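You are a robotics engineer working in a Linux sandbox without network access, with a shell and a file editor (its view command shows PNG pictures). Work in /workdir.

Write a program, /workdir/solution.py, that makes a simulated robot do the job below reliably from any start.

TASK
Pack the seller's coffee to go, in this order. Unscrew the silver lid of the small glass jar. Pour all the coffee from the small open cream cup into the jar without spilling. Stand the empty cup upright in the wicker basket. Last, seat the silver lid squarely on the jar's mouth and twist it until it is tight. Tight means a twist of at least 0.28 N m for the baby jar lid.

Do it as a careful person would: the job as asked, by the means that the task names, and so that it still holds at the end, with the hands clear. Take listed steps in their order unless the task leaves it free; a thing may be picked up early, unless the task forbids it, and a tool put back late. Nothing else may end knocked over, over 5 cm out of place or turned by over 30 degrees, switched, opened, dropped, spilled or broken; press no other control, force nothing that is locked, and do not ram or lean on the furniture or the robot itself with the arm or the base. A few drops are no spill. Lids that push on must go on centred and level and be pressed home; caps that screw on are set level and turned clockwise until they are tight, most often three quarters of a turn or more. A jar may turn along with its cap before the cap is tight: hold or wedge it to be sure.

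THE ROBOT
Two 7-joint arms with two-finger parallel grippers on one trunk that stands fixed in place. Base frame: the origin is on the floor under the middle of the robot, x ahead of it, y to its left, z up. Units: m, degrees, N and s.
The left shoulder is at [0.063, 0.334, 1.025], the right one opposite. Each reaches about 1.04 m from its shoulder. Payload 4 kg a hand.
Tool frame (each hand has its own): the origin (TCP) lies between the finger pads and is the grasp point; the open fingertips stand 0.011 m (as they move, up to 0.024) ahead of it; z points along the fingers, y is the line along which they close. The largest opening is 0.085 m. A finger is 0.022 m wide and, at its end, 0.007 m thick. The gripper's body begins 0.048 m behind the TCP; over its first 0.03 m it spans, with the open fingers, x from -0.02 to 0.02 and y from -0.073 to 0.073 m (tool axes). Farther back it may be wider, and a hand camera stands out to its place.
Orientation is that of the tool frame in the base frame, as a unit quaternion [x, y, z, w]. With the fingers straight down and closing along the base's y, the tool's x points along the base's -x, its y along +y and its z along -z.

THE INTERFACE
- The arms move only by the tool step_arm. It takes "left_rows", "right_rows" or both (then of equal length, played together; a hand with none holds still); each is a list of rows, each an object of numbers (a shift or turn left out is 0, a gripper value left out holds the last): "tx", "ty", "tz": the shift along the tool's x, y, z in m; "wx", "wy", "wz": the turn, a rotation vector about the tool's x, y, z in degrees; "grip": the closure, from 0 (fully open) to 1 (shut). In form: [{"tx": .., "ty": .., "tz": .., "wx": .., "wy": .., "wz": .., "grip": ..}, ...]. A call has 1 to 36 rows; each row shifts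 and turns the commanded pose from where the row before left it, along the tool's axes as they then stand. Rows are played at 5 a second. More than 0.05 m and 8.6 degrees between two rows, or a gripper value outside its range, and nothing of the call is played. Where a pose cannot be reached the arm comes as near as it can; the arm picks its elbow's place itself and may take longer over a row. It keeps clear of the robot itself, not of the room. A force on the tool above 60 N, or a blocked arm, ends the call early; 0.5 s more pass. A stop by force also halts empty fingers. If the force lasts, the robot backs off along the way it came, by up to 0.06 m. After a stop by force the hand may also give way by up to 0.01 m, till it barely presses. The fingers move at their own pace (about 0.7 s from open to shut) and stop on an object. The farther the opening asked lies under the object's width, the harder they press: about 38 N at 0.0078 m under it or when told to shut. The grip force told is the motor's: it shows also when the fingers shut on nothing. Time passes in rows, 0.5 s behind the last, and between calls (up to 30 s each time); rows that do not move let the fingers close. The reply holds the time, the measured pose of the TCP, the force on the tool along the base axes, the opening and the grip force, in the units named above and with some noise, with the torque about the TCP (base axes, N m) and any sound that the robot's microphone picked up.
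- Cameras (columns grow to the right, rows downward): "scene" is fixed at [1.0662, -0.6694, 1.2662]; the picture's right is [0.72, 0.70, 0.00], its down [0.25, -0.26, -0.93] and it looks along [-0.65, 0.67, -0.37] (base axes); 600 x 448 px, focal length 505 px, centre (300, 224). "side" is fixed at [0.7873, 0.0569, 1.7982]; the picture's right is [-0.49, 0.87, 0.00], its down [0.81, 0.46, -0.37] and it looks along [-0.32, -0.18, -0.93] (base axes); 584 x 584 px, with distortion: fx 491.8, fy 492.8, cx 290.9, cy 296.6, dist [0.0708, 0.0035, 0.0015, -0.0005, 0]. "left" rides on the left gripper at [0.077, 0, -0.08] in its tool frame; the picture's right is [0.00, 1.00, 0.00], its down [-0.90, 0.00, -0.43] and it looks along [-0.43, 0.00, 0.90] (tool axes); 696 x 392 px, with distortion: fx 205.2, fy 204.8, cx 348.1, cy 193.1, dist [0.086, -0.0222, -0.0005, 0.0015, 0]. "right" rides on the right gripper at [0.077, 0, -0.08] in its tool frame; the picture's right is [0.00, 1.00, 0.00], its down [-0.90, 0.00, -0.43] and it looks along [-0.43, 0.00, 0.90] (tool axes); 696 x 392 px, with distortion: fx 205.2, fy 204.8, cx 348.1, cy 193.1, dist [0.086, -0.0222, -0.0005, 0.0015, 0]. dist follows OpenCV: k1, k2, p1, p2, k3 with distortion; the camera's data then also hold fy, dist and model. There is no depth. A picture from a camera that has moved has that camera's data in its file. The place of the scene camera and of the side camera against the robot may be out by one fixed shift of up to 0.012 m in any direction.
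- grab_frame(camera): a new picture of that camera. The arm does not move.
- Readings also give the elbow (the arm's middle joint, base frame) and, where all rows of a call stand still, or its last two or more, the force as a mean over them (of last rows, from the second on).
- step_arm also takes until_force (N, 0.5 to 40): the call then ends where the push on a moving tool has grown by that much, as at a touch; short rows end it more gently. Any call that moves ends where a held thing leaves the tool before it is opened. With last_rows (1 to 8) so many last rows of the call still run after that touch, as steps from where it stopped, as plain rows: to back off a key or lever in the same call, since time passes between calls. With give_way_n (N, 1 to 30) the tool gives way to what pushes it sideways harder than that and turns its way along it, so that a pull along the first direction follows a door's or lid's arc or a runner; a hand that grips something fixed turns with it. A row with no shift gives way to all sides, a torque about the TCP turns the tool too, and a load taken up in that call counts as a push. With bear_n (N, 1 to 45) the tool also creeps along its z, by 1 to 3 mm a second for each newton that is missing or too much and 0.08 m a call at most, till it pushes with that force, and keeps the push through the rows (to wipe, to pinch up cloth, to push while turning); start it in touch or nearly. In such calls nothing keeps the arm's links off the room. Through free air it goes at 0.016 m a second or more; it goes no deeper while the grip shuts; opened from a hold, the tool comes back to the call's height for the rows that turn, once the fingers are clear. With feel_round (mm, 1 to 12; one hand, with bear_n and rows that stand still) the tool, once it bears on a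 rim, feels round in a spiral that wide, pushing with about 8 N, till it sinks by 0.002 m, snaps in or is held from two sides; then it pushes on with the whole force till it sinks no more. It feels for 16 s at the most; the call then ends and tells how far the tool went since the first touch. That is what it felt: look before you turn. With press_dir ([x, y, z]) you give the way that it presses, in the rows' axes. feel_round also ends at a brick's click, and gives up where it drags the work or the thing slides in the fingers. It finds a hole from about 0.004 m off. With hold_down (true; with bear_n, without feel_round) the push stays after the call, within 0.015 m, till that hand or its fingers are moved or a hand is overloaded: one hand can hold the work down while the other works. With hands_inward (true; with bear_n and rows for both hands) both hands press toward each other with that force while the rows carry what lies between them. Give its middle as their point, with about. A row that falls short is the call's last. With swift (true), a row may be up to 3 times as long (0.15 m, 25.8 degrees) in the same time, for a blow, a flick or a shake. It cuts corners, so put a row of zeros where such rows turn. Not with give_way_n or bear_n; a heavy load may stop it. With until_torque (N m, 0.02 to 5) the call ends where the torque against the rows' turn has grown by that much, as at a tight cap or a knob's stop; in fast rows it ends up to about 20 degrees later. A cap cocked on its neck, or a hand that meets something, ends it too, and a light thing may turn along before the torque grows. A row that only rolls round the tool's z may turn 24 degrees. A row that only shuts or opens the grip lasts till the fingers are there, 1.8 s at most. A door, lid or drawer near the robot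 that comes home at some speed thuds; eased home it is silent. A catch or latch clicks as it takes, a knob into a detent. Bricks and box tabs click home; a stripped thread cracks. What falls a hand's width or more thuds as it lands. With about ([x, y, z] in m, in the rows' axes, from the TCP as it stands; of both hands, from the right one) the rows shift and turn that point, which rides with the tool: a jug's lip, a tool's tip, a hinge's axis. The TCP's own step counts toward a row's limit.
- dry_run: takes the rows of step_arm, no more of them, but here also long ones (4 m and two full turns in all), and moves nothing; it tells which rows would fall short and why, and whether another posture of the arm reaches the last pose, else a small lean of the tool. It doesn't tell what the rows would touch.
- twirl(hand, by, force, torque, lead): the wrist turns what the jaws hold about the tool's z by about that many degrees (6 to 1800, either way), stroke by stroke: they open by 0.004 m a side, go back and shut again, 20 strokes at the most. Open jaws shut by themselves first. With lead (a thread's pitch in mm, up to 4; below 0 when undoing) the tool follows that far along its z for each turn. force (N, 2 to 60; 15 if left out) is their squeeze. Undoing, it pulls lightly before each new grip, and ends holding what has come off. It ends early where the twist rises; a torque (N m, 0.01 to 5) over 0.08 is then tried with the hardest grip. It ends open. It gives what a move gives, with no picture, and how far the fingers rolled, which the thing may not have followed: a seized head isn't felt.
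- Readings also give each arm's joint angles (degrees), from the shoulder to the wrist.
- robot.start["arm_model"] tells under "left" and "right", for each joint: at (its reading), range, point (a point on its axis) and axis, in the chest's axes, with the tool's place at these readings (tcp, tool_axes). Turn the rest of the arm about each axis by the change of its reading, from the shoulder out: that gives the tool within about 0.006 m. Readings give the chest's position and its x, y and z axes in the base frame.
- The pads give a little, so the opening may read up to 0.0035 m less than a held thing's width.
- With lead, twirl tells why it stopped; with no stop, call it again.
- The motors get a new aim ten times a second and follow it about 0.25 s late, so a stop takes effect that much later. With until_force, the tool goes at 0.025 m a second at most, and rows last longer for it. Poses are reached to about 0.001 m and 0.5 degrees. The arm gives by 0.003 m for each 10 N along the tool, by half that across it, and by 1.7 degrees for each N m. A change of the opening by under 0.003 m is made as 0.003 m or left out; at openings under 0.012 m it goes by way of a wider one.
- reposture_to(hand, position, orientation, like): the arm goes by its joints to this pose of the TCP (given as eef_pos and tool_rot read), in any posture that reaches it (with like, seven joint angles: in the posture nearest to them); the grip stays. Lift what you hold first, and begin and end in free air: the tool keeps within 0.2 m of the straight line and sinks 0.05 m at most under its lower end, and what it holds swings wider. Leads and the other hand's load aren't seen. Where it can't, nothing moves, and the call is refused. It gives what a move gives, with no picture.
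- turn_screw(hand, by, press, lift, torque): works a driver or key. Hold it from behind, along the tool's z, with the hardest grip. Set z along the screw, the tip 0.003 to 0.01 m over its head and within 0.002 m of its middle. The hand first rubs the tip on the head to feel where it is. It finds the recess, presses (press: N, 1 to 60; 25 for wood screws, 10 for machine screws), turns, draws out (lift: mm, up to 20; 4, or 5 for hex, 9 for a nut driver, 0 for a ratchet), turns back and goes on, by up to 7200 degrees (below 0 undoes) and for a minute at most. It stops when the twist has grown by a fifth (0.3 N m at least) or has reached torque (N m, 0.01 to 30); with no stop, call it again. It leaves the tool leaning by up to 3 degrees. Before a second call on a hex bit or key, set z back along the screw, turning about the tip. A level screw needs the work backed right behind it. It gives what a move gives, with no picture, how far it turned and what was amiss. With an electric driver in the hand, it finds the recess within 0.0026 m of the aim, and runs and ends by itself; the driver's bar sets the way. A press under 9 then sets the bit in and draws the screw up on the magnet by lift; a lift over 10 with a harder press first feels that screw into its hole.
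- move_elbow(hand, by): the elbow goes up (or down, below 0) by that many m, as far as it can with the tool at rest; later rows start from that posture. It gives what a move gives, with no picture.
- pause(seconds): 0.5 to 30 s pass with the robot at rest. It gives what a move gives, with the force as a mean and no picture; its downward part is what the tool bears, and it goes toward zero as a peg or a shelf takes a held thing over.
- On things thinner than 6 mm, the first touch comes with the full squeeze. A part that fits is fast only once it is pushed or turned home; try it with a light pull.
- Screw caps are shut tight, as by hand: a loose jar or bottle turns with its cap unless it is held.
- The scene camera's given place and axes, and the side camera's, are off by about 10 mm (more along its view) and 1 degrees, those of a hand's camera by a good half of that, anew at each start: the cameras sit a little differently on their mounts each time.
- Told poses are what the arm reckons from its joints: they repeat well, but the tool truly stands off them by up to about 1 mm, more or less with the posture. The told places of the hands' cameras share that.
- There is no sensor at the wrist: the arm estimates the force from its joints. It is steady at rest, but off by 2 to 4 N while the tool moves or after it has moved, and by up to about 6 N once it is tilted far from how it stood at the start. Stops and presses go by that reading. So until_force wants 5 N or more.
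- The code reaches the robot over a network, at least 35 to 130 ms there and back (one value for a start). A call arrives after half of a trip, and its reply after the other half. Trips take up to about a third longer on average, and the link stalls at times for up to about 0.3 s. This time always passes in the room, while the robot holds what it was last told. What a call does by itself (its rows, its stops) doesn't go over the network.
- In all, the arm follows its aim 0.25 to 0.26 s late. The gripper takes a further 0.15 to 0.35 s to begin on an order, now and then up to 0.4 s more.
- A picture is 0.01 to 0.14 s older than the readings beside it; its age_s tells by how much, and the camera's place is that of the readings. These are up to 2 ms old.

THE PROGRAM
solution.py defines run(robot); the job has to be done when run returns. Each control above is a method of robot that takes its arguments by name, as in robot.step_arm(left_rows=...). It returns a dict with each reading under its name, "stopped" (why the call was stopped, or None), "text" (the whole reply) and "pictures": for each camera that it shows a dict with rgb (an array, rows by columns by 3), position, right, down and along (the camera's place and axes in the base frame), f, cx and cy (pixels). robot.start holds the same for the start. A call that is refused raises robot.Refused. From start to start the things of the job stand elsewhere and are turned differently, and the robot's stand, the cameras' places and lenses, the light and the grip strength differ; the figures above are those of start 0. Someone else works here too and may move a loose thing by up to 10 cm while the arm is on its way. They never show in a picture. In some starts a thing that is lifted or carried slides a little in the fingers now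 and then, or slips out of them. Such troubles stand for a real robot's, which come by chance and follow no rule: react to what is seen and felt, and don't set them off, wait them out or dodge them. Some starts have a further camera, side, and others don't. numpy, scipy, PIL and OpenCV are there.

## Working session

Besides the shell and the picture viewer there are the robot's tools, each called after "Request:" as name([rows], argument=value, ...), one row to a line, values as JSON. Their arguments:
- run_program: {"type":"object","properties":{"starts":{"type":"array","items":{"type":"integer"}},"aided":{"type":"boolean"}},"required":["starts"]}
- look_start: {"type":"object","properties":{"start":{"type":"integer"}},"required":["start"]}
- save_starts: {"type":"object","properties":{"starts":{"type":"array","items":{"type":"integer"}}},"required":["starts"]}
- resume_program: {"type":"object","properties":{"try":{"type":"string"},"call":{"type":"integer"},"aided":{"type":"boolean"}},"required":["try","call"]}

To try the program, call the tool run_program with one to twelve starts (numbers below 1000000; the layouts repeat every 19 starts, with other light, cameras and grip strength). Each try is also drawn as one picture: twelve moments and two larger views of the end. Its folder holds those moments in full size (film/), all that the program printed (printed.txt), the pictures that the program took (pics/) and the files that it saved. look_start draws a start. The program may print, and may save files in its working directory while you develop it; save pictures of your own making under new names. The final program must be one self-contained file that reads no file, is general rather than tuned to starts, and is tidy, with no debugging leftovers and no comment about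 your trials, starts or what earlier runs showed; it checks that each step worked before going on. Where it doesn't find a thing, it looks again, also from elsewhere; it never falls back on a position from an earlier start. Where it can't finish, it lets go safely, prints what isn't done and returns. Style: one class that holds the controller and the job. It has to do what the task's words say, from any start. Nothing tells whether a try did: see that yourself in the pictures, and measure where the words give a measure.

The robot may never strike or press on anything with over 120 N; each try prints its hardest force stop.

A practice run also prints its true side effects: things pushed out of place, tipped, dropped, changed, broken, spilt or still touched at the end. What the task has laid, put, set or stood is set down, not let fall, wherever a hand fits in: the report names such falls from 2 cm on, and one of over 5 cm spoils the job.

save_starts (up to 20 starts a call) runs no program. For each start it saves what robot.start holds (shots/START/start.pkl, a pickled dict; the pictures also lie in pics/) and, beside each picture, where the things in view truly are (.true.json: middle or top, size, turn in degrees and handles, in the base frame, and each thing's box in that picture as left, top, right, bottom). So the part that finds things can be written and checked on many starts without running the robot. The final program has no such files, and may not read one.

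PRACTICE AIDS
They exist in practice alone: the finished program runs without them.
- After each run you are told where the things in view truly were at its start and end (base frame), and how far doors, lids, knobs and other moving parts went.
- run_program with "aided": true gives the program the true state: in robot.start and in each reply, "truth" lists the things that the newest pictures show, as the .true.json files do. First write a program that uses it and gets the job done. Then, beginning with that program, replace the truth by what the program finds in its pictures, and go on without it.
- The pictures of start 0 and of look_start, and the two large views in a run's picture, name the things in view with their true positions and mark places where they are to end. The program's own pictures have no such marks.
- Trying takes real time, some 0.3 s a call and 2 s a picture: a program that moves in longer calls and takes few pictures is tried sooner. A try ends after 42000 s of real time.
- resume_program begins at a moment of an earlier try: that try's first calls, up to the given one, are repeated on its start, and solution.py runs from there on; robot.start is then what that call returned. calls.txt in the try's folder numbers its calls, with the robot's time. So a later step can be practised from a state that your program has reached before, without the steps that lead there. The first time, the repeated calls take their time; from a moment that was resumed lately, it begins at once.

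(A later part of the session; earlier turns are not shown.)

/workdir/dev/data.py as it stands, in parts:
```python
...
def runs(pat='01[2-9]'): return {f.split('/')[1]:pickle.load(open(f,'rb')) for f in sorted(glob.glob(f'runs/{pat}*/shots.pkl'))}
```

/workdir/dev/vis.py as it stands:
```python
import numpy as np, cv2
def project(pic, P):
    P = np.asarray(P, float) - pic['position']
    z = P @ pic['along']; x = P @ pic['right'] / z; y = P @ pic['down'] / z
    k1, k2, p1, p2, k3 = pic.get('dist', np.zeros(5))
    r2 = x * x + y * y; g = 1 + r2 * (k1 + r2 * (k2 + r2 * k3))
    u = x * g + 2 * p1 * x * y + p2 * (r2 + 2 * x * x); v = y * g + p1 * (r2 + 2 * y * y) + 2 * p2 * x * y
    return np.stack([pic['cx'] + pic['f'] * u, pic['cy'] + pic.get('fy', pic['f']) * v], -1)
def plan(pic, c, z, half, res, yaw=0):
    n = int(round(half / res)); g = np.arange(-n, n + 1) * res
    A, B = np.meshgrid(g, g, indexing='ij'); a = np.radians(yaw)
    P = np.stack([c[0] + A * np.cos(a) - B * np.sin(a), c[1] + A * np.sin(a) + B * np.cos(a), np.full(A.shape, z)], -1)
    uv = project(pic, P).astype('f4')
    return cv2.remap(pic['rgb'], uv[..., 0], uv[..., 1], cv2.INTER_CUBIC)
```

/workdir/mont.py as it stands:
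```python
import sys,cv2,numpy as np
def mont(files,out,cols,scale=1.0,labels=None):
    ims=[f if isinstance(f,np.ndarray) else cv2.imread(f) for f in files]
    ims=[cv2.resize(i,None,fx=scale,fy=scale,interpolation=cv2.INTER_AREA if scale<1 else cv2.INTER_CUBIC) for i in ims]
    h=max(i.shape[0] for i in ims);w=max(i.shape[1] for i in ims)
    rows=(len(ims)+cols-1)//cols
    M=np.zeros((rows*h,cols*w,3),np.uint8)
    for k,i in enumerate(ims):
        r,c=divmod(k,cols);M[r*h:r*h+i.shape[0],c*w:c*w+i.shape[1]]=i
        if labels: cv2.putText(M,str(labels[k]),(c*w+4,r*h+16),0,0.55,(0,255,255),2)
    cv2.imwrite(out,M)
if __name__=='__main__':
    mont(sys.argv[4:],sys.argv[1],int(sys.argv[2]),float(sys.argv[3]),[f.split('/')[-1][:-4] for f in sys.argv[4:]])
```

```bash
cd /workdir && sed -n 420,760p dev/main.py
```

```text
        if name == 'jar':
            return ('neck', NECK_HEIGHT) if self.jar_open else ('lid', SHAPES['jar'][3])
        in_basket = name == 'cup' and not self.cup_full and self.cup_is_in_basket()
        return name, SHAPES[name][3] + BASKET_FLOOR * in_basket

    def sight(self, picture, name, spans):
        """Looks for a thing in widening spans round its last place, and notes where it is."""
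        look, height = self.look_of(name)
        for span in spans:
            match, place = self.search(picture, look, height, self.places[name], span)
            if match > LOOKS[look][3]:
                self.places[name] = place
                return True
        return False

    def view_pose(self, target, azimuth, distance, pitch=LOOK_DOWN_PITCH):
        """The pose from which the camera sees a point; what is held stays level and does not hide it."""
        if self.held is None:
            rotation, ray = self.aim(azimuth, pitch), CAMERA_AXIS
        else:
            rotation, ray = self.standing_pose([0, 0, azimuth])[1], np.array([0.0, 0.0, 1.0])
        return target - rotation @ (CAMERA_PLACE + distance * ray), rotation

    def find(self, name):
        """Looks for a thing from above its last place, then from farther off and from elsewhere."""
        if self.holder is not None:
            raise RuntimeError(f'the {name} is not where it was')
        place, height = self.places[name], self.look_of(name)[1]
        radial, near = self.radial('right', place), 0.3 if self.held or name == 'basket' else 0.27 - height
        views = [(place, radial, near, 0.13), (place, radial - 25, 0.36, 0.25), (place, radial + 25, 0.36, 0.25)]
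        for spot, azimuth, distance, span in views + [(view, view[2], 0.36, 0.3) for view in OVERVIEWS]:
            pose = self.view_pose(self.point(spot, height), azimuth, distance)
            if self.spare_reach('right', [pose]) > 0:
                self.travel('right', pose)
                self.places[name] = np.array([spot[0], spot[1], place[2]])
                if self.sight(self.snap(), name, (span,)):
                    return
                self.places[name] = place
        raise RuntimeError(f'the {name} is nowhere to be seen')

    def stays(self, name):
        """Tells whether a thing is still at its place; if it is not, finds the new one."""
        before = self.places[name]
        if not self.sight(self.snap(), name, (0, 0.13)):
            self.find(name)
            return False
        shift, swing = self.places[name][:2] - before[:2], self.wrap(2 * (self.places[name][2] - before[2])) / 2
        return np.linalg.norm(shift) < (0.015 if name == 'basket' else 0.008) and (name != 'cup' or abs(swing) < 8)

    def expect(self, name):
        if not self.stays(name):
            raise RuntimeError(f'the {name} was moved')

    def calibrate(self, sightings):
        """Finds the error of the camera's mount from pictures of the shut jar's lid, taken from several sides."""
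        height, level = SHAPES['jar'][3], np.eye(3)
        misfits = [self.edges(picture, 'lid', self.point(place, height), level) for picture, place in sightings]
        spread = np.array([0.005, 0.005, 0.008, 0.5, 0.5, 0.5])
        guess = self.point(sightings[-1][1], height)

        def errors(x):
            centre = guess + 0.005 * np.r_[x[6:8], 0]
            return np.concatenate([misfit(centre, level, x[:6] * spread, x[8] * 0.3) for misfit in misfits]
                                  + [1.5 * x[:6], [1.5 * x[8]]])

        fit = least_squares(errors, np.zeros(9))
        fit = least_squares(errors, fit.x, loss='soft_l1', f_scale=0.7)
        return fit.x[:6] * spread, np.r_[guess[:2] + 0.005 * fit.x[6:8], 0], max(
            np.median(abs(part)) for part in np.split(fit.fun[:-7], len(misfits)))

    def best_sighting(self, pictures, name):
        """The place at which several pictures agree best that a thing stands."""
        look, height = self.look_of(name)
        options = []
        for picture in pictures:
            place = self.search(picture, look, height, picture['position'] * [1, 1, 0], 0.27)[1]
            sightings = sorted((self.search(other, look, height, place) for other in pictures), key=lambda found: -found[0])
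            options.append((sightings[0][0] + 0.5 * sightings[1][0], sightings[0][1]))
        return max(options, key=lambda option: option[0])[1]

    def map_table(self, pictures):
        """Notes where the table is bare and where other things than those of the job stand on it."""
        front = min(place[0] for place in self.places.values())
        steps = np.arange(front, 1.0, 0.01), np.arange(-0.75, 0.6, 0.01), TABLE + np.arange(0.005, 0.1, 0.015)
        cells = np.stack(np.meshgrid(*steps, indexing='ij'), -1)
        votes = []
        for picture in pictures:
            tints = cv2.GaussianBlur(picture['tint'], (0, 0), 1.2)
            odd = (abs(tints @ [[11, 0], [-16.5, -3.4], [5.5, 4.5]]).max(axis=2) > 1).astype(np.float32)
            odd = cv2.morphologyEx(odd, cv2.MORPH_CLOSE, np.ones((9, 9)))
            odd[int(picture['cy'] + 0.15 * picture['fy']):] = np.nan
            known = np.zeros(odd.shape, np.uint8)
            for name, place in self.places.items():
                spots = self.pixels(picture, self.surface(name, place))
                spots = spots[np.isfinite(spots[:, 0])].astype(np.int32)
                if len(spots):
                    cv2.fillConvexPoly(known, cv2.convexHull(spots), 1)
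            odd[cv2.dilate(known, np.ones((15, 15))) > 0] = np.nan
            votes.append(self.sample(picture, odd, cells))
        views, odd = np.isfinite(votes).sum(axis=0), np.nansum(votes, axis=0)
        solid = (views >= 2) & (odd > 0.6 * views)
        self.clutter = cells[solid & solid[..., :3].any(axis=2, keepdims=True)]
        self.bare_table = cKDTree(cells[(views >= 1) & (odd < 0.4 * views) & (cells[..., 2] < TABLE + 0.01)][:, :2])

    def on_table(self, place):
        return self.bare_table.query(place[:2])[0] < 0.008

    def in_hand(self):
        """Measures how the held thing sits in the fingers: its top and its axes in the tool frame."""
        if self.held in LOOKS:
            picture, (position, rotation), (top, axes) = self.snap(), self.pose('right'), self.grip
            picture['shades'][self.held] = self.held_shade(picture, position + rotation @ top, rotation @ axes)
            steps, tilts = np.arange(-0.012, 0.0121, 0.001), np.arange(-18, 19, 3)
            slides = np.stack(np.meshgrid(steps, [0], steps), -1).reshape(-1, 3)
            centres = position + (top + slides) @ rotation.T
            trials = [rotation @ self.turn([0, 1, 0], tilt) @ axes for tilt in tilts]
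            scores = np.array([self.match(picture, self.held, centres, trial, 0.0009) for trial in trials])
            scores -= 3 * np.linalg.norm(slides, axis=1) + 0.002 * abs(tilts)[:, None]
            if scores.max() > 0.3:
                tilt, slide = np.unravel_index(scores.argmax(), scores.shape)
                pinch = abs(axes[1]).round()
                freedom = np.r_[0.005 - 0.004 * pinch, 3 * pinch]
                centre, turned = self.fit_pose(picture, self.held, centres[slide], trials[tilt], freedom)
                self.grip = rotation.T @ (centre - position), rotation.T @ turned
        return self.grip

    def held_shade(self, picture, centre, rotation):
        """A picture in which the held thing is evenly light and all else is darker."""
        rim = self.rim(self.held, 40)[0] @ rotation.T
        if self.held == 'lid':
            face = np.nanmedian(self.tint(picture, centre + 0.5 * rim), axis=1)
            return -np.minimum(np.linalg.norm((picture['tint'] - face) @ [[1, -7], [1, 0], [1, 7]], axis=2), 1.3)
        shade = picture['tint'] @ [-3, 0, 6]
        level = np.nanmedian(self.sample(picture, shade, centre + 0.9 * rim))
        return np.clip(shade, level - 2.0, level - 0.5)

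    def check_grip(self, slide, tilt):
        """Measures the held thing; one that has slid (m) or tilted (degrees) too far is to be taken anew."""
        (top, axes), (first_top, first_axes) = self.in_hand(), self.first_grip
        if np.linalg.norm(top - first_top) > slide or axes[:, 2] @ first_axes[:, 2] < np.cos(np.radians(tilt)):
            raise RuntimeError(f'the {self.held} has slid in the fingers')

    def shows_coffee(self, picture, centre):
        """Whether a good part of a small level disc is as dark as coffee."""
        disc = centre + np.vstack([self.outline(radius, radius, 2, 12) for radius in (0.004, 0.008, 0.012)])
        return np.mean(self.tint(picture, disc)[0] < -0.6) > 0.25

    # ------------------------------------------------------------------ planning

    def grasps(self, name, place):
        """The ways to take a thing: (pose, width of the thing between the fingers)."""
        pitch, height = GRIPS[name]
        if name == 'cup':
            sides = [(place[2] + 90 * k, 2 * SHAPES[name][(k + 1) % 2]) for k in range(4)]
        else:
            sides = [(self.radial('right', place) + off, 2 * SHAPES[name][0]) for off in range(-100, 101, 20)]
        return [((self.point(place, height), self.aim(azimuth, pitch)), width) for azimuth, width in sides]

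    @staticmethod
    def opening_for(width):
        return min(FULL_OPENING, width + 0.018)

    def rate_grasp(self, pose, width, obstacles):
        """The room round a grasp (m), less a little for a hand that is turned far from its arm."""
        way = [pose, self.raised(pose, 0.03), self.raised(pose, 0.06)]
        gap = self.clearance(self.hand_points(self.opening_for(width)), way, obstacles)
        reach = self.spare_reach('right', [pose, self.at_height(pose, SAFE_HEIGHT)])
        askew = self.wrap(self.azimuth(pose[1][:, 0]) - self.radial('right', pose[0]))
        return min(gap, 2 * reach) - 0.008 * (askew / 90) ** 2

    def best_grasp(self, name, places, holder=None):
        obstacles = self.obstacles([name], places, holder)
        options = [(self.rate_grasp(pose, width, obstacles), pose, width)
                   for pose, width in self.grasps(name, places[name])]
        return max(options, key=lambda option: option[0])

    def holder_way(self, jar, azimuth):
        """The left hand's poses on its way to the jar: high up, in front of it, round it."""
        rotation = self.aim(azimuth, HOLD_PITCH)
        hold = self.point(jar, HOLD_HEIGHT) - 0.003 * self.heading(azimuth)
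        front = hold - 0.075 * rotation[:, 2]
        inward = min(azimuth, -10)
        high = self.point(jar, 0.17) - 0.14 * self.heading(inward)
        return [(high, self.aim(inward, HOLD_PITCH)), (front, rotation), (hold, rotation)]

    def lid_pose(self, azimuth, jar=None):
        """The right hand on the lid of the shut jar."""
        height = SHAPES['jar'][3] - SHAPES['lid'][3] + GRIPS['lid'][1]
        return self.point(self.places['jar'] if jar is None else jar, height), self.aim(azimuth, 90)

    def best_hold(self, places):
        """The azimuth from which both hands have most room at the jar, and that room."""
        obstacles = self.obstacles(['jar'], places)
        holder, turner = self.hand_points(FULL_OPENING), self.hand_points(self.opening_for(2 * SHAPES['lid'][0]))
        options = []
        for azimuth in range(-80, 21, 10):
            way = self.holder_way(places['jar'], azimuth)
            strokes = [self.lid_pose(azimuth + share * STROKE, places['jar']) for share in (-0.5, 0, 0.5)]
            room = min(self.clearance(holder, way, obstacles), 0.004 + self.clearance(turner, strokes, obstacles),
                       self.spare_reach('left', way),
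                       2 * self.spare_reach('right', [self.at_height(strokes[1], SAFE_HEIGHT)]))
            options.append((room - 0.004 * ((azimuth + 15) / 60) ** 2, azimuth))
        return max(options)

    def room_at_jar(self, places, cup_to_take):
        room = self.best_hold(places)[0]
        return min(room, self.best_grasp('cup', places)[0]) if cup_to_take else room

    def free_spot(self, name, near, holder):
        """The nearest place on bare table where the right hand has room to put a thing and take it again."""
        obstacles = self.obstacles([name], holder=holder)
        steps = np.arange(-0.34, 0.35, 0.02)
        spots = np.stack(np.meshgrid(steps, steps), -1).reshape(-1, 2) + near[:2]
        for spot in spots[np.argsort(np.linalg.norm(spots - near[:2], axis=1))]:
            if self.on_table(spot) and obstacles.query(self.point(spot, 0.02))[0] > 0.085:
                pose = self.point(spot, GRIPS[name][1]), self.aim(self.radial('right', spot), GRIPS[name][0])
                if self.rate_grasp(pose, 2 * SHAPES[name][0], obstacles) > 0.025:
                    return np.r_[spot, self.radial('right', spot)]
        raise RuntimeError(f'there is no free place for the {name}')

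    # ------------------------------------------------------------------ handling

    def take(self, name, lift):
        """Picks a thing up with the right hand; looks at it all the way down and follows it if it was moved."""
        for _ in range(ATTEMPTS):
            room, pose, width = self.best_grasp(name, self.places)
            if room < 0.002:
                raise RuntimeError(f'there is no room to take the {name}')
            self.travel('right', self.at_height(pose, SAFE_HEIGHT))
            self.open('right', self.opening_for(width))
            for height in (0.065, 0.035 if name == 'lid' else 0.045, 0.0):
                if not self.stays(name):
                    break
                pose = min((grasp for grasp, _ in self.grasps(name, self.places[name])),
                           key=lambda grasp: np.linalg.norm(grasp[1] - pose[1]))
                self.move('right', [self.raised(pose, height)], shift=0.01, until_force=10)
            else:
                break
        else:
            raise RuntimeError(f'the {name} keeps moving')
        self.shut_on('right', name, width)
        self.note_grip(name)
        self.glide(self.raised(self.pose('right'), lift), shift=0.012)

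    def note_grip(self, name):
        """Notes that the right hand holds a thing in the way in which such a thing is taken."""
        rotation = self.pose('right')[1]
        facing = self.azimuth(rotation[:, 0])
        if name == 'cup':
            facing += 90 * np.round((self.places['cup'][2] - facing) / 90)
        self.held, self.held_width = name, self.width('right')
        self.first_grip = self.grip = (SHAPES[name][3] - GRIPS[name][1]) * rotation[2], rotation.T @ self.turn(UP, facing)

    def standing_pose(self, place, floor=0.0):
        """The pose of the right hand at which the held thing stands upright at a place, the hand turned as told."""
        top, axes = self.grip
        rotation = self.turn(UP, place[2] - self.azimuth(axes[0])) @ axes.T
        return self.point(place, floor + SHAPES[self.held][3]) - rotation @ top, rotation

    def put(self, pose):
        """Lowers the held thing, which would stand at this pose of the hand, till it touches, and lets go."""
        if self.pose('right')[0][2] > pose[0][2] + 0.022:
            self.move('right', [self.raised(pose, 0.02)], shift=0.005, until_force=8)
        if not self.push('right', [self.raised(pose, -0.015)], shift=0.002, until_force=6):
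            raise RuntimeError(f'the {self.held} met nothing to stand on')
        self.open('right', self.opening_for(self.held_width) - 0.003)
        self.move('right', [self.raised(self.pose('right'), 0.05)], shift=0.012)
        self.rise('right')

    def put_aside(self, holder=None):
        name = self.held
        spot = self.free_spot(name, self.pose('right')[0], holder)
        self.in_hand()
        self.glide(self.at_height(self.standing_pose(spot), self.pose('right')[0][2]), shift=0.03, turn=7)
        self.places[name] = spot
        self.glide(self.raised(self.standing_pose(spot), 0.035))
        self.in_hand()
        self.put(self.standing_pose(spot))

    def make_room(self, cup_to_take):
        """Shifts the jar a little if the hands could not work round it where it stands."""
        if self.room_at_jar(self.places, cup_to_take) > 0.014:
            return
        jar, best = self.places['jar'], (self.room_at_jar(self.places, cup_to_take), None)
        obstacles = self.obstacles(['jar'])
        for distance in (0.04, 0.07, 0.1):
            for direction in range(0, 360, 30):
                place = jar + distance * self.heading(direction)
                if self.on_table(place) and obstacles.query(self.point(place, 0.04))[0] > 0.055:
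                    room = self.room_at_jar({**self.places, 'jar': place}, cup_to_take)
                    best = max(best, (room, place), key=lambda option: option[0])
            if best[0] > 0.01:
                break
        if best[1] is not None:
            self.take('jar', 0.012)
            position, rotation = self.pose('right')
            self.places['jar'] = best[1]
            self.glide((np.r_[best[1][:2], position[2]], rotation))
            self.put(self.raised(self.pose('right'), -0.012))
            self.find('jar')

    def hold_jar(self):
        """Closes the left hand round the jar while the right hand watches from above."""
        room, azimuth = self.best_hold(self.places)
        if room < 0.006:
            raise RuntimeError('there is no room to hold the jar')
        self.travel('right', self.at_height(self.lid_pose(azimuth), SAFE_HEIGHT))
        self.expect('jar')
        self.travel('left', self.holder_way(self.places['jar'], azimuth)[0])
        self.holder = self.holder_way(self.places['jar'], azimuth)
        self.open('left')
        for stage, options in ((1, {'shift': 0.025}), (2, {'shift': 0.01, 'until_force': 10})):
            self.expect('jar')
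            self.holder = self.holder_way(self.places['jar'], azimuth)
            self.move('left', [self.holder[stage]], **options)
        self.expect('jar')
        self.shut_on('left', 'jar', 2 * SHAPES['jar'][0])
        self.expect('jar')
        return azimuth

    def release_jar(self):
        if self.holder is not None:
            high, front, _ = self.holder
            self.open('left')
            if self.pose('left')[0][2] < high[0][2] - 0.02:
                self.push('left', [front, high], shift=0.02, turn=5)
            self.holder = None
        self.park_left()

    def regrip_lid(self, pose):
        lid_width = 2 * SHAPES['lid'][0]
        self.open('right', lid_width + 0.014)
        self.move('right', [pose], shift=0.015)
        self.shut_on('right', 'lid', lid_width)

    def lid_lifts(self):
        """Pulls lightly on the lid; a lid that stays on is left as it was."""
        pose = self.pose('right')
        if not self.push('right', [self.raised(pose, 0.014)], shift=0.002, until_force=9):
            return True
        self.push('right', [pose], shift=0.002)
```

```bash
cd /workdir && sed -n 760,1100p dev/main.py; cat dev/spy.py; cat dev/build.py; cat dev/lg.sh
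```

```text
        self.push('right', [pose], shift=0.002)
        return False

    def let_go(self):
        """Sets down what is held and takes both hands clear."""
        if self.held:
            with suppress(RuntimeError):
                self.rise('right')
                self.put_aside()
        if self.held:
            with suppress(RuntimeError):
                self.push('right', [self.at_height(self.pose('right'), TABLE)], shift=0.004, until_force=6)
        self.open('right', self.width('right') + 0.015)
        self.rise('right')
        self.open('right')
        self.release_jar()

    # ------------------------------------------------------------------ the job

    def survey(self):
        """Finds the things, the error of the camera's mount and the free room on the table."""
        self.park_left()
        pictures = []
        for view in OVERVIEWS:
            self.travel('right', self.view_pose(self.point(view, 0), view[2], 0.42))
            pictures.append(self.snap())
        self.places = {'jar': self.best_sighting(pictures, 'jar')}
        self.find('jar')
        for askew, pitch in ((60, 70), (-60, 70), (0, LOOK_DOWN_PITCH)):
            jar = self.point(self.places['jar'], SHAPES['jar'][3])
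            self.travel('right', self.view_pose(jar, self.radial('right', jar) + askew, 0.2, pitch))
            pictures.append(self.snap())
        sightings = [(picture, *self.search(picture, *self.look_of('jar'), self.places['jar'], 0.02)) for picture in pictures]
        if min(match for _, match, _ in sightings[-3:]) < LOOKS['lid'][3]:
            raise RuntimeError('the jar was not seen from all sides')
        mount, jar, misfit = self.calibrate([(picture, place) for picture, match, place in sightings if match > LOOKS['lid'][3]])
        if misfit > 0.8:
            raise RuntimeError('the views of the jar do not agree')
        self.mount = mount
        self.places = {'jar': jar, **{name: self.best_sighting(pictures[:3], name) for name in ('cup', 'basket')}}
        for name in ('basket', 'cup'):
            from_afar = self.places[name]
            self.find(name)
            if np.linalg.norm(self.places[name][:2] - from_afar[:2]) > 0.025:
                raise RuntimeError(f'the {name} was moved')
        self.map_table(pictures)

    def look_round(self):
        """Finds the things anew, and with them whether the lid is on the jar."""
        jar = self.places['jar']
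        self.travel('right', self.view_pose(self.point(jar, 0), self.radial('right', jar), 0.27))
        picture = self.snap()
        shut, opened = (self.search(picture, look, height, jar, 0.13)[0] - LOOKS[look][3]
                        for look, height in (('lid', SHAPES['jar'][3]), ('neck', NECK_HEIGHT)))
        if max(shut, opened) > 0:
            self.jar_open = opened > shut
        if self.jar_open:
            self.places.setdefault('lid', jar)
        else:
            self.places.pop('lid', None)
        for name in list(self.places):
            self.find(name)

    def unscrew(self):
        if self.jar_open:
            return
        self.make_room(cup_to_take=self.cup_full)
        azimuth = self.hold_jar()
        rise = THREAD_LEAD * STROKE / 360
        for stroke in range(12):
            lifted = min(stroke * rise, 0.003)
            self.regrip_lid(self.raised(self.lid_pose(azimuth - STROKE / 2), lifted))
            self.move('right', [self.raised(self.lid_pose(azimuth + STROKE / 2), lifted + rise)], turn=6)
            if stroke >= 3 and self.lid_lifts():
                break
        else:
            raise RuntimeError('the lid does not come off')
        self.jar_open = True
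        self.note_grip('lid')
        self.glide(self.at_height(self.lid_pose(azimuth), SAFE_HEIGHT - 0.03))
        self.put_aside()
        self.release_jar()
        self.find('lid')

    def pouring_way(self, side, azimuth, tilts):
        """Poses that tip the cup over a front corner, that lip staying over the jar's mouth."""
        top, axes = self.grip
        spout = self.heading(90 * np.round(self.azimuth(axes[2]) / 90) + 45 * side)
        rim = self.outline(*SHAPES['cup'][:3], 360)
        lip = top + axes @ rim[np.argmax(rim @ spout)]
        way = []
        for tilt in tilts:
            tipped = self.turn(np.cross(UP, spout), tilt) @ axes.T
            swing = self.turn(UP, azimuth - self.azimuth(tipped[:, 2]))
            gap = np.interp(tilt, [0, 20, 30, 40, 50, 70], [0.064, 0.059, 0.052, 0.041, 0.031, 0.021])
            over = self.point(self.places['jar'], MOUTH_HEIGHT + gap) - 0.007 * swing @ spout
            way.append((over - swing @ tipped @ lip, swing @ tipped))
        return way

    def backed_off(self, pose, distance):
        return pose[0] - distance * (self.heading(self.azimuth(pose[1][:, 2])) - 0.2 * UP), pose[1]

    def pour_choice(self):
        """The corner to pour over and the hand's azimuth that keep the wrist best within its range."""
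        obstacles = self.obstacles(['cup', 'jar'])
        hand = self.hand_points(self.held_width)
        options = []
        for side in (-1, 1):
            for askew in (-50, -35, -20, 20, 35, 50):
                azimuth = self.radial('right', self.places['jar']) + askew
                pour = self.pouring_way(side, azimuth, range(0, 113, 8))
                joints, room = self.reading['right_joint angles'], self.clearance(hand, pour[::2], obstacles)
                for pose in self.soft_way(self.backed_off(pour[0], 0.09)):
                    joints, spare = self.posture('right', pose, joints)
                    room = min(room, spare + 0.02)
                for pose in pour:
                    joints, spare = self.posture('right', pose, joints)
                    room = min(room, spare, 0.003 * abs(joints[5]))
                swing = self.wrap(azimuth - self.azimuth(self.pose('right')[1][:, 2]))
                options.append((room - 0.00005 * abs(swing), side, azimuth))
        return max(options)[1:]

    def pour(self):
        if not self.cup_full:
            return
        if not self.jar_open:
            self.unscrew()
        self.make_room(cup_to_take=True)
        self.take('cup', 0.085)
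        self.check_grip(0.012, 16)
        for _ in range(ATTEMPTS):
            side, azimuth = self.pour_choice()
            for distance in (0.09, 0.05):
                self.glide(self.backed_off(self.pouring_way(side, azimuth, [0])[0], distance))
                if not self.stays('jar'):
                    break
            else:
                break
        else:
            raise RuntimeError('the jar keeps moving')
        self.check_grip(0.012, 16)
        self.glide(self.pouring_way(side, azimuth, [0])[0])
        self.move('right', self.pouring_way(side, azimuth, np.r_[1, 3, 6, np.arange(9, 112, 3.2)]), turn=8.5)
        self.call('pause', seconds=2.5)
        self.move('right', self.pouring_way(side, azimuth, np.arange(108, -1, -4)), turn=8.5)
        self.glide(self.backed_off(self.pose('right'), 0.1))
        (top, axes), (position, rotation), picture = self.in_hand(), self.pose('right'), self.snap()
        if self.shows_coffee(picture, position + rotation @ (top - 0.045 * axes[:, 2])):
            raise RuntimeError('there is still coffee in the cup')
        self.cup_full = False

    def basket_pose(self):
        """The pose in which the held cup stands in the basket with most room round the hand."""
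        basket = self.places['basket']
        obstacles = self.obstacles(['cup'])
        hand = self.hand_points(self.opening_for(self.held_width))
        options = []
        for askew in range(-60, 61, 15):
            azimuth = self.radial('right', basket) + askew
            for beyond in (0, 0.01, 0.02):
                pose = self.standing_pose([*(basket + beyond * self.heading(azimuth))[:2], azimuth], BASKET_FLOOR)
                room = min(self.clearance(hand, [pose], obstacles), self.spare_reach('right', [self.raised(pose, 0.13)]))
                options.append((room - 0.3 * beyond - 0.003 * (askew / 60) ** 2, pose))
        room, pose = max(options, key=lambda option: option[0])
        if room < 0:
            raise RuntimeError('the cup cannot be put into the basket')
        return pose

    def cup_is_in_basket(self):
        return np.linalg.norm(self.places['cup'][:2] - self.places['basket'][:2]) < 0.06

    def stow_cup(self):
        if self.held is None:
            if self.cup_is_in_basket():
                return
            self.take('cup', 0.085)
        self.in_hand()
        self.find('basket')
        self.glide(self.raised(self.basket_pose(), 0.13), shift=0.03, turn=7)
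        self.in_hand()
        pose = self.basket_pose()
        self.places['cup'] = pose[0]
        self.glide(self.raised(pose, 0.1))
        self.put(pose)
        self.find('basket')
        self.find('cup')
        if not self.cup_is_in_basket():
            raise RuntimeError('the cup is not in the basket')

    def clear_lid_from_jar(self):
        """Moves the lid away if it lies where the left hand is to hold the jar."""
        others = {name: place for name, place in self.places.items() if name != 'lid'}
        room, azimuth = self.best_hold(self.places)
        holder = self.holder_way(self.places['jar'], azimuth)
        if room < min(0.014, self.best_hold(others)[0]) or self.best_grasp('lid', self.places, holder)[0] < 0.01:
            self.take('lid', 0.1)
            self.put_aside(self.holder_way(self.places['jar'], self.best_hold(others)[1]))
            self.find('lid')
            self.find('jar')

    def shut_jar(self):
        self.unscrew()
        self.find('lid')
        self.find('jar')
        if not self.shows_coffee(self.snap(), self.point(self.places['jar'], 0.01)):
            raise RuntimeError('there is no coffee in the jar')
        self.clear_lid_from_jar()
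        self.make_room(cup_to_take=False)
        azimuth = self.hold_jar()
        self.take('lid', 0.085)
        self.seat_lid(azimuth)
        if self.tighten(azimuth) < 180:
            raise RuntimeError('the lid sits askew')
        self.open('right', 0.072)
        self.rise('right')
        self.expect('jar')
        self.release_jar()
        self.find('jar')

    def seat_lid(self, azimuth):
        """Sets the held lid level on the jar and lets it sink onto the thread."""
        place, foot = [*self.places['jar'][:2], azimuth + STROKE / 2], SHAPES['jar'][3] - SHAPES['lid'][3] + 0.003
        self.check_grip(0.01, 9)
        self.glide(self.at_height(self.standing_pose(place, foot), self.pose('right')[0][2]), shift=0.03, turn=7)
        self.check_grip(0.01, 9)
        self.glide(self.raised(self.standing_pose(place, foot), 0.02))
        self.check_grip(0.01, 9)
        seat = self.standing_pose(place, foot)
        self.glide(self.raised(seat, 0.014))
        self.push('right', [self.raised(seat, -0.006)], shift=0.001, until_force=6)
        if self.pose('right')[0][2] > seat[0][2] + 0.004:
            self.play('right', [{}] * 4, bear_n=10, feel_round=4)
        if self.pose('right')[0][2] > seat[0][2] + 0.004:
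            raise RuntimeError('the lid does not find its seat')
        self.held, self.jar_open = None, False
        del self.places['lid']

    def tighten(self, azimuth):
        """Turns the seated lid in small steps till both wrists feel that it is tight; returns the turn it took."""
        step, twists = 8, []
        for _ in range(9):
            sunk = min(len(twists) * step / 360 * THREAD_LEAD, 0.003)
            self.regrip_lid(self.raised(self.lid_pose(azimuth + STROKE / 2), 0.003 - sunk))
            left_at_rest = self.reading['left_ft_torque'][2]
            for _ in range(STROKE // step):
                sink = step / 360 * THREAD_LEAD if sunk < 0.003 else 0.0
                if self.play('right', [{'wz': step / 2, 'tz': sink / 2}] * 2 + [{}] * 2):
                    raise RuntimeError('the hand was stopped while it turned the lid')
                twists.append((self.reading['right_ft_torque'][2] - self.reading['left_ft_torque'][2] + left_at_rest) / 2)
                if len(twists) > 1 and min(twists[-2:]) > 0.5 or len(twists) > 4 and np.mean(twists[-5:]) > 0.38:
                    return len(twists) * step
        raise RuntimeError('the lid does not get tight')

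    def attempt(self, step):
        """Does a step, if need be several times over, and tells whether it worked."""
        for attempt in range(ATTEMPTS):
            try:
                if attempt > 0 and step != self.survey:
                    self.look_round()
                step()
                return True
            except RuntimeError as trouble:
                print(f'Trouble: {trouble}.')
                with suppress(RuntimeError):
                    self.let_go()
        return False

    def work(self):
        steps = [(self.survey, 'finding the things'), (self.unscrew, 'unscrewing the lid'),
                 (self.pour, 'pouring the coffee'), (self.stow_cup, 'standing the cup in the basket'),
                 (self.shut_jar, 'screwing the lid on tight')]
        for index, (step, _) in enumerate(steps):
            if not self.attempt(step):
                print('Not done: ' + ', '.join(words for _, words in steps[index:]) + '.')
                return
        print('The coffee is packed.')


def run(robot):
    CoffeePacker(robot).work()

import pickle, traceback, time
class Spy(CoffeePacker):
    def __init__(s, robot):
        super().__init__(robot); s.shots = []; s.n = 0; s.logf = open('log.txt', 'w'); s.truth = {}; s.slid = []
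    def log(s, *a, show=False):
        print(*a, file=s.logf, flush=True)
        if show: print(*a)
    def who(s):
        return '>'.join(f.name for f in traceback.extract_stack()[-9:-2] if f.name not in ('run', 'work', 'call', 'play', 'push', '<module>', 'main', '_run_code', '_run_module_as_main', 'move', 'attempt'))
    def call(s, control, **a):
        try: super().call(control, **a)
        finally: s.n += 1
        r = s.reading
        h = 'left' if 'left_rows' in a or a.get('hand') == 'left' else 'right'
        ex = ' / '.join(l for l in r['text'].split('\n') if l and not l.startswith(('left_', 'right_', 'chest', 't:', 'left joints', 'right joints')))
        if control != 'grab_frame':
            s.log(s.n, '%.1f' % r['t'], s.who(), h[0], r[h + '_eef_pos'], 'q', np.round(r[h + '_joint angles']).astype(int).tolist(), 'F', r[h + '_contact_force'], 'Tz', r['right_ft_torque'][2], r['left_ft_torque'][2], 'w', r[h + '_grip_width'], r[h + '_finger_force'], ex[:200])
            if ex and 'as much as was asked' not in ex: print(s.n, s.who(), ex[:160])
        else:
            s.shots.append(dict(tag=s.who(), n=s.n, pic=dict(r['pictures']['right']), places=dict(s.places), held=s.held, open=s.jar_open, full=s.cup_full, grip=s.grip, mount=s.mount, wood=s.wood, state={k: v for k, v in r.items() if k not in ('pictures', 'text', 'truth')}))
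        for t in (r.get('truth') or []):
            if isinstance(t, dict) and 'centre' in t and 'yaw' in t and 'tilt' in t:
                o = s.truth.get(t['name']); s.truth[t['name']] = t
                if not o or np.linalg.norm(np.subtract(o['centre'], t['centre'])) > 0.002 or o['tilt'] != t['tilt']: s.log('      TRUE', t['name'], t['centre'], t['yaw'], t['tilt'])
        if control == 'grab_frame': s.shots[-1]['truth'] = dict(s.truth)
    def search(s, picture, look, height, place, span=0.0):
        t0 = time.process_time(); m, p = super().search(picture, look, height, place, span)
        s.log('     see', s.n, '#%d' % (len(s.shots) - 1), look, height, 'span', span, '%.2f' % m, np.round(p, 4).tolist(), '%.1fs' % (time.process_time() - t0)); return m, p
    def stays(s, name):
        old = s.places[name]; ok = super().stays(name)
        if not ok: s.log('MOVED', name, np.round(old, 3), np.round(s.places[name], 3), 'call', s.n, s.who(), show=True)
        return ok
    def calibrate(s, sightings):
        r = super().calibrate(sightings); s.log('   calib', len(sightings), np.round(r[0], 4), r[1], r[2]); return r
    def in_hand(s):
        top, axes = super().in_hand(); t0, a0 = s.first_grip
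        tilt = np.degrees(np.cross(a0[:, 2], axes[:, 2])[1]); d = (top - t0) * 1e3
        s.log('   in hand', s.held, s.n, np.round(d, 1), 'tilt %.1f' % tilt); s.slid.append('%s%.0f/%.0f' % (s.held[0], np.linalg.norm(d), tilt))
        return top, axes
    def tighten(s, azimuth):
        r = super().tighten(azimuth); s.log('turn', r, show=True); return r
    def let_go(s):
        s.log('LET GO', s.n, traceback.format_exc()); print('  at call', s.n); super().let_go()
def run(robot):
    a = Spy(robot)
    try: a.work()
    finally: print('t=%.0f' % a.reading['t'], a.n, ' '.join(a.slid)); pickle.dump(a.shots, open('shots.pkl', 'wb'))
import sys
s=open('/workdir/dev/main.py').read()
if len(sys.argv)>1 and __name__=='__main__': open('/workdir/solution.py','w').write(s+''.join(open('/workdir/dev/%s.py'%a).read() for a in sys.argv[1:] if a!='final'))
#!/bin/bash
# usage: lg.sh run from to  -> log lines between call numbers
awk -v a=$2 -v b=$3 '/^[0-9]+ /{n=$1} n>=a && n<=b' runs/$1/log.txt | grep -v 'File "\|^    [a-z~^]\|^     *[~^]\|Traceback\|^$' | grep -v "TRUE" | sed 's/stopped in row/STOP/; s/(right hand): the force on the tool changed by as much as was asked.*//; s/ Tz [-0-9.]* [-0-9.]*//' | cut -c1-${4:-170}
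```

```bash
cd /workdir; ls runs; ls runs/$(ls runs | tail -1); cat dev/data.py
```

```text
002_start0
003_start0
004_start0
005_start0
006_start0
007_start0
008_start0
009_start0
010_start19
010_start20
010_start21
010_start22
010_start23
010_start24
010_start25
010_start26
010_start27
010_start28
011_start30
011_start34
011_start38
011_start40
012_start38
013_start30
013_start34
013_start39
013_start40
013_start44
013_start45
014_start46
014_start49
014_start51
014_start56
014_start58
014_start59
016_start60
016_start61
017_start62
017_start66
017_start67
017_start69
calls.txt
film
film.png
log.txt
pics
printed.txt
shots.pkl
solution.py
import pickle,glob,numpy as np,cv2,sys
sys.path.insert(0,'/workdir'); sys.path.insert(0,'/workdir/dev')
from mont import mont
from vis import project,plan
N={'jar': 'baby jar', 'lid': 'baby jar lid', 'cup': 'snack cup', 'basket': 'wicker basket'}
def runs(pat='01[2-9]'): return {f.split('/')[1]:pickle.load(open(f,'rb')) for f in sorted(glob.glob(f'runs/{pat}*/shots.pkl'))}
```

```bash
cd /workdir && cat runs/017_start62/printed.txt | head -30; grep -n "seat_lid\|in hand lid\|TRUE baby jar lid" runs/017_start62/log.txt | cut -c1-200 | tail -40
```

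```text
135 shut_jar>seat_lid the right tool went since the first touch: [-0.0022, -0.0008, -0.0101] / stopped in row 4 (right hand): it sank and bears again, or is held from two sides; the 
turn 280
The coffee is packed.
t=355 190 l4/-3 l5/-4 c1/3 c6/-2 c7/-3 c7/-3 c8/-4 l2/-3 l2/-3 l3/-3
5:      TRUE baby jar lid [0.63, -0.1, 0.858] 180.0 0
97:      TRUE baby jar lid [0.628, -0.1, 0.859] -99.0 0
101:      TRUE baby jar lid [0.63, -0.098, 0.859] -99.0 0
104:      TRUE baby jar lid [0.628, -0.101, 0.86] -19.0 0
114:      TRUE baby jar lid [0.627, -0.101, 0.862] 142.0 0
116:      TRUE baby jar lid [0.628, -0.102, 0.876] 141.0 0
118:      TRUE baby jar lid [0.627, -0.1, 0.907] 102.0 1
119:   in hand lid 49 [-3.7 -0.1  0. ] tilt -2.6
121:      TRUE baby jar lid [0.569, -0.42, 0.908] 99.0 2
123:      TRUE baby jar lid [0.57, -0.42, 0.843] 99.0 2
124:   in hand lid 52 [-4.7  0.   0.4] tilt -4.0
126:      TRUE baby jar lid [0.571, -0.42, 0.83] 99.0 4
128:      TRUE baby jar lid [0.572, -0.42, 0.809] 99.0 3
130:      TRUE baby jar lid [0.572, -0.42, 0.807] 99.0 0
247:      TRUE baby jar lid [0.573, -0.421, 0.893] 99.0 0
248:   in hand lid 128 [-0.8  0.5  2.1] tilt -3.0
249:129 260.9 shut_jar>seat_lid>glide r [0.6281, -0.0986, 0.9084] q [22, 46, 1, 63, -1, 68, 9] F [1.4, -1.9, -0.7] Tz 0.04 -0.59 w 0.057 43.1 
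250:      TRUE baby jar lid [0.628, -0.098, 0.894] 136.0 3
251:   in hand lid 130 [-1.1  0.6  1.9] tilt -2.8
252:131 262.3 shut_jar>seat_lid>glide r [0.6284, -0.0989, 0.8955] q [22, 46, 1, 64, -1, 67, 9] F [1.3, -0.5, 0.9] Tz 0.06 -0.53 w 0.057 42.8 
253:      TRUE baby jar lid [0.628, -0.099, 0.881] 136.0 3
254:   in hand lid 132 [-1.6  0.7  2.5] tilt -3.3
255:133 263.6 shut_jar>seat_lid>glide r [0.63, -0.0987, 0.892] q [22, 46, 1, 65, -1, 66, 9] F [1.6, -0.4, 0.1] Tz 0.13 -0.53 w 0.057 42.7 
256:      TRUE baby jar lid [0.63, -0.099, 0.878] 136.0 3
257:134 266.4 shut_jar>seat_lid r [0.6296, -0.0987, 0.8856] q [22, 47, 1, 66, -1, 65, 9] F [0.8, -0.6, 1.1] Tz 0.04 -0.53 w 0.057 42.7 stopped in row 11 (right hand): the force on the tool changed by 
258:      TRUE baby jar lid [0.629, -0.099, 0.871] 136.0 3
259:135 270.7 shut_jar>seat_lid r [0.6271, -0.0995, 0.8755] q [22, 47, 1, 66, -1, 64, 9] F [0.6, -1.0, 1.1] Tz 0.03 -0.42 w 0.057 41.4 the right tool went since the first touch: [-0.0022, -0.0008, -0.
260:      TRUE baby jar lid [0.628, -0.099, 0.861] 135.0 0
```

View /workdir/runs/017_start62/film.png

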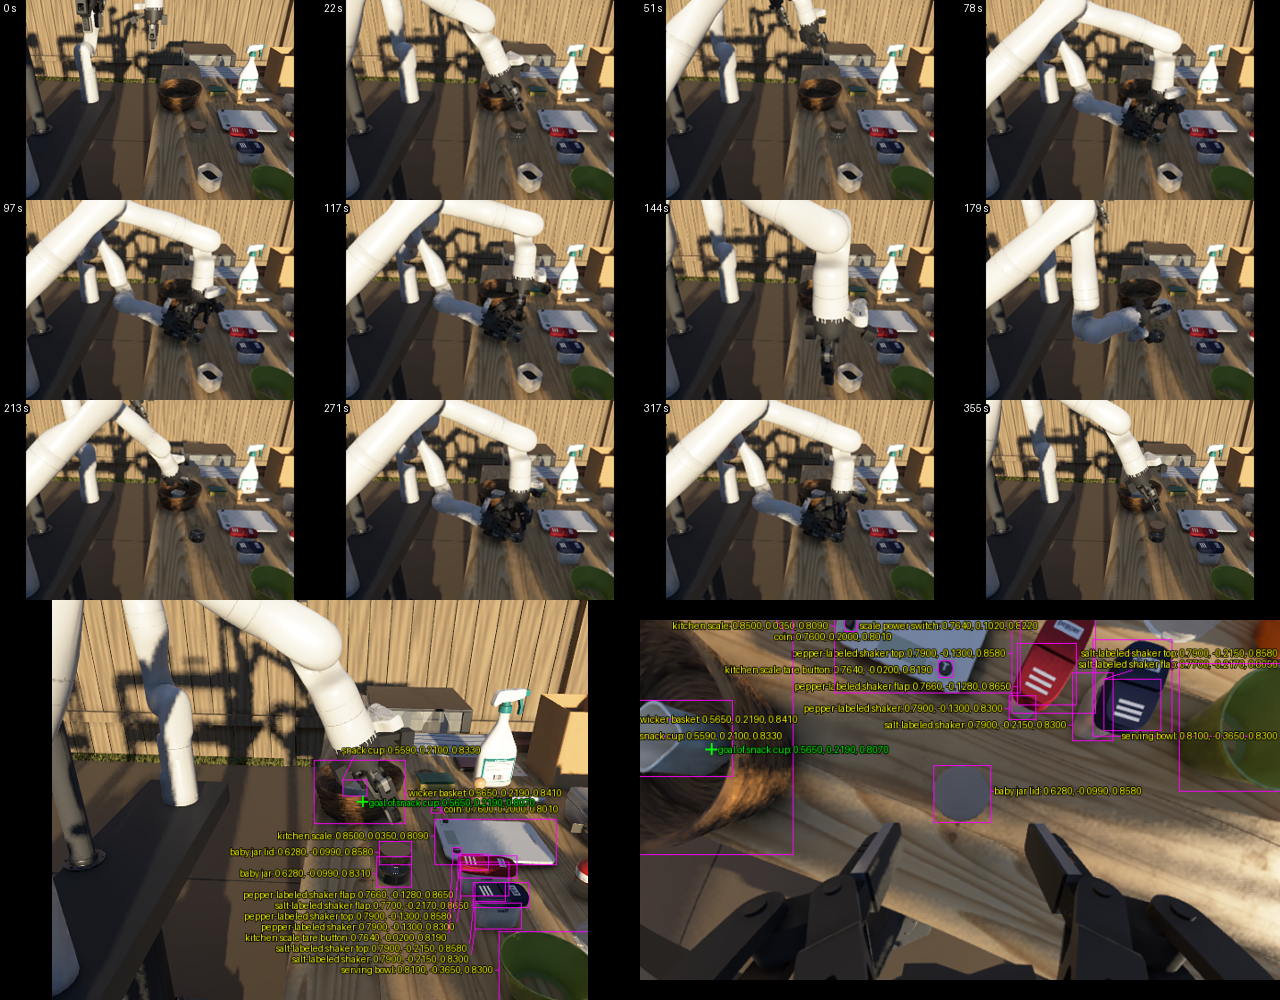

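```bash
cd /workdir && cat dev/mont.py; cat > dev/vt12.py <<'EOF'
from data import *
import main
from scipy.spatial.transform import Rotation
R=runs('017')
ims=[]
for k,sh in R.items():
    for s in sh:
        if s['held']=='lid':
            ims.append(cv2.putText(np.ascontiguousarray(s['pic']['rgb'][150:392,228:468]),k[-2:]+' %d'%s['n'],(5,15),0,0.5,(255,255,0),1))
print(len(ims))
while len(ims)%6: ims.append(ims[0]*0)
cv2.imwrite('/tmp/a.png',np.vstack([np.hstack(ims[i:i+6]) for i in range(0,len(ims),6)])[...,::-1])
EOF
python3 dev/vt12.py
```

```text
20cat: dev/mont.py: No such file or directory
```

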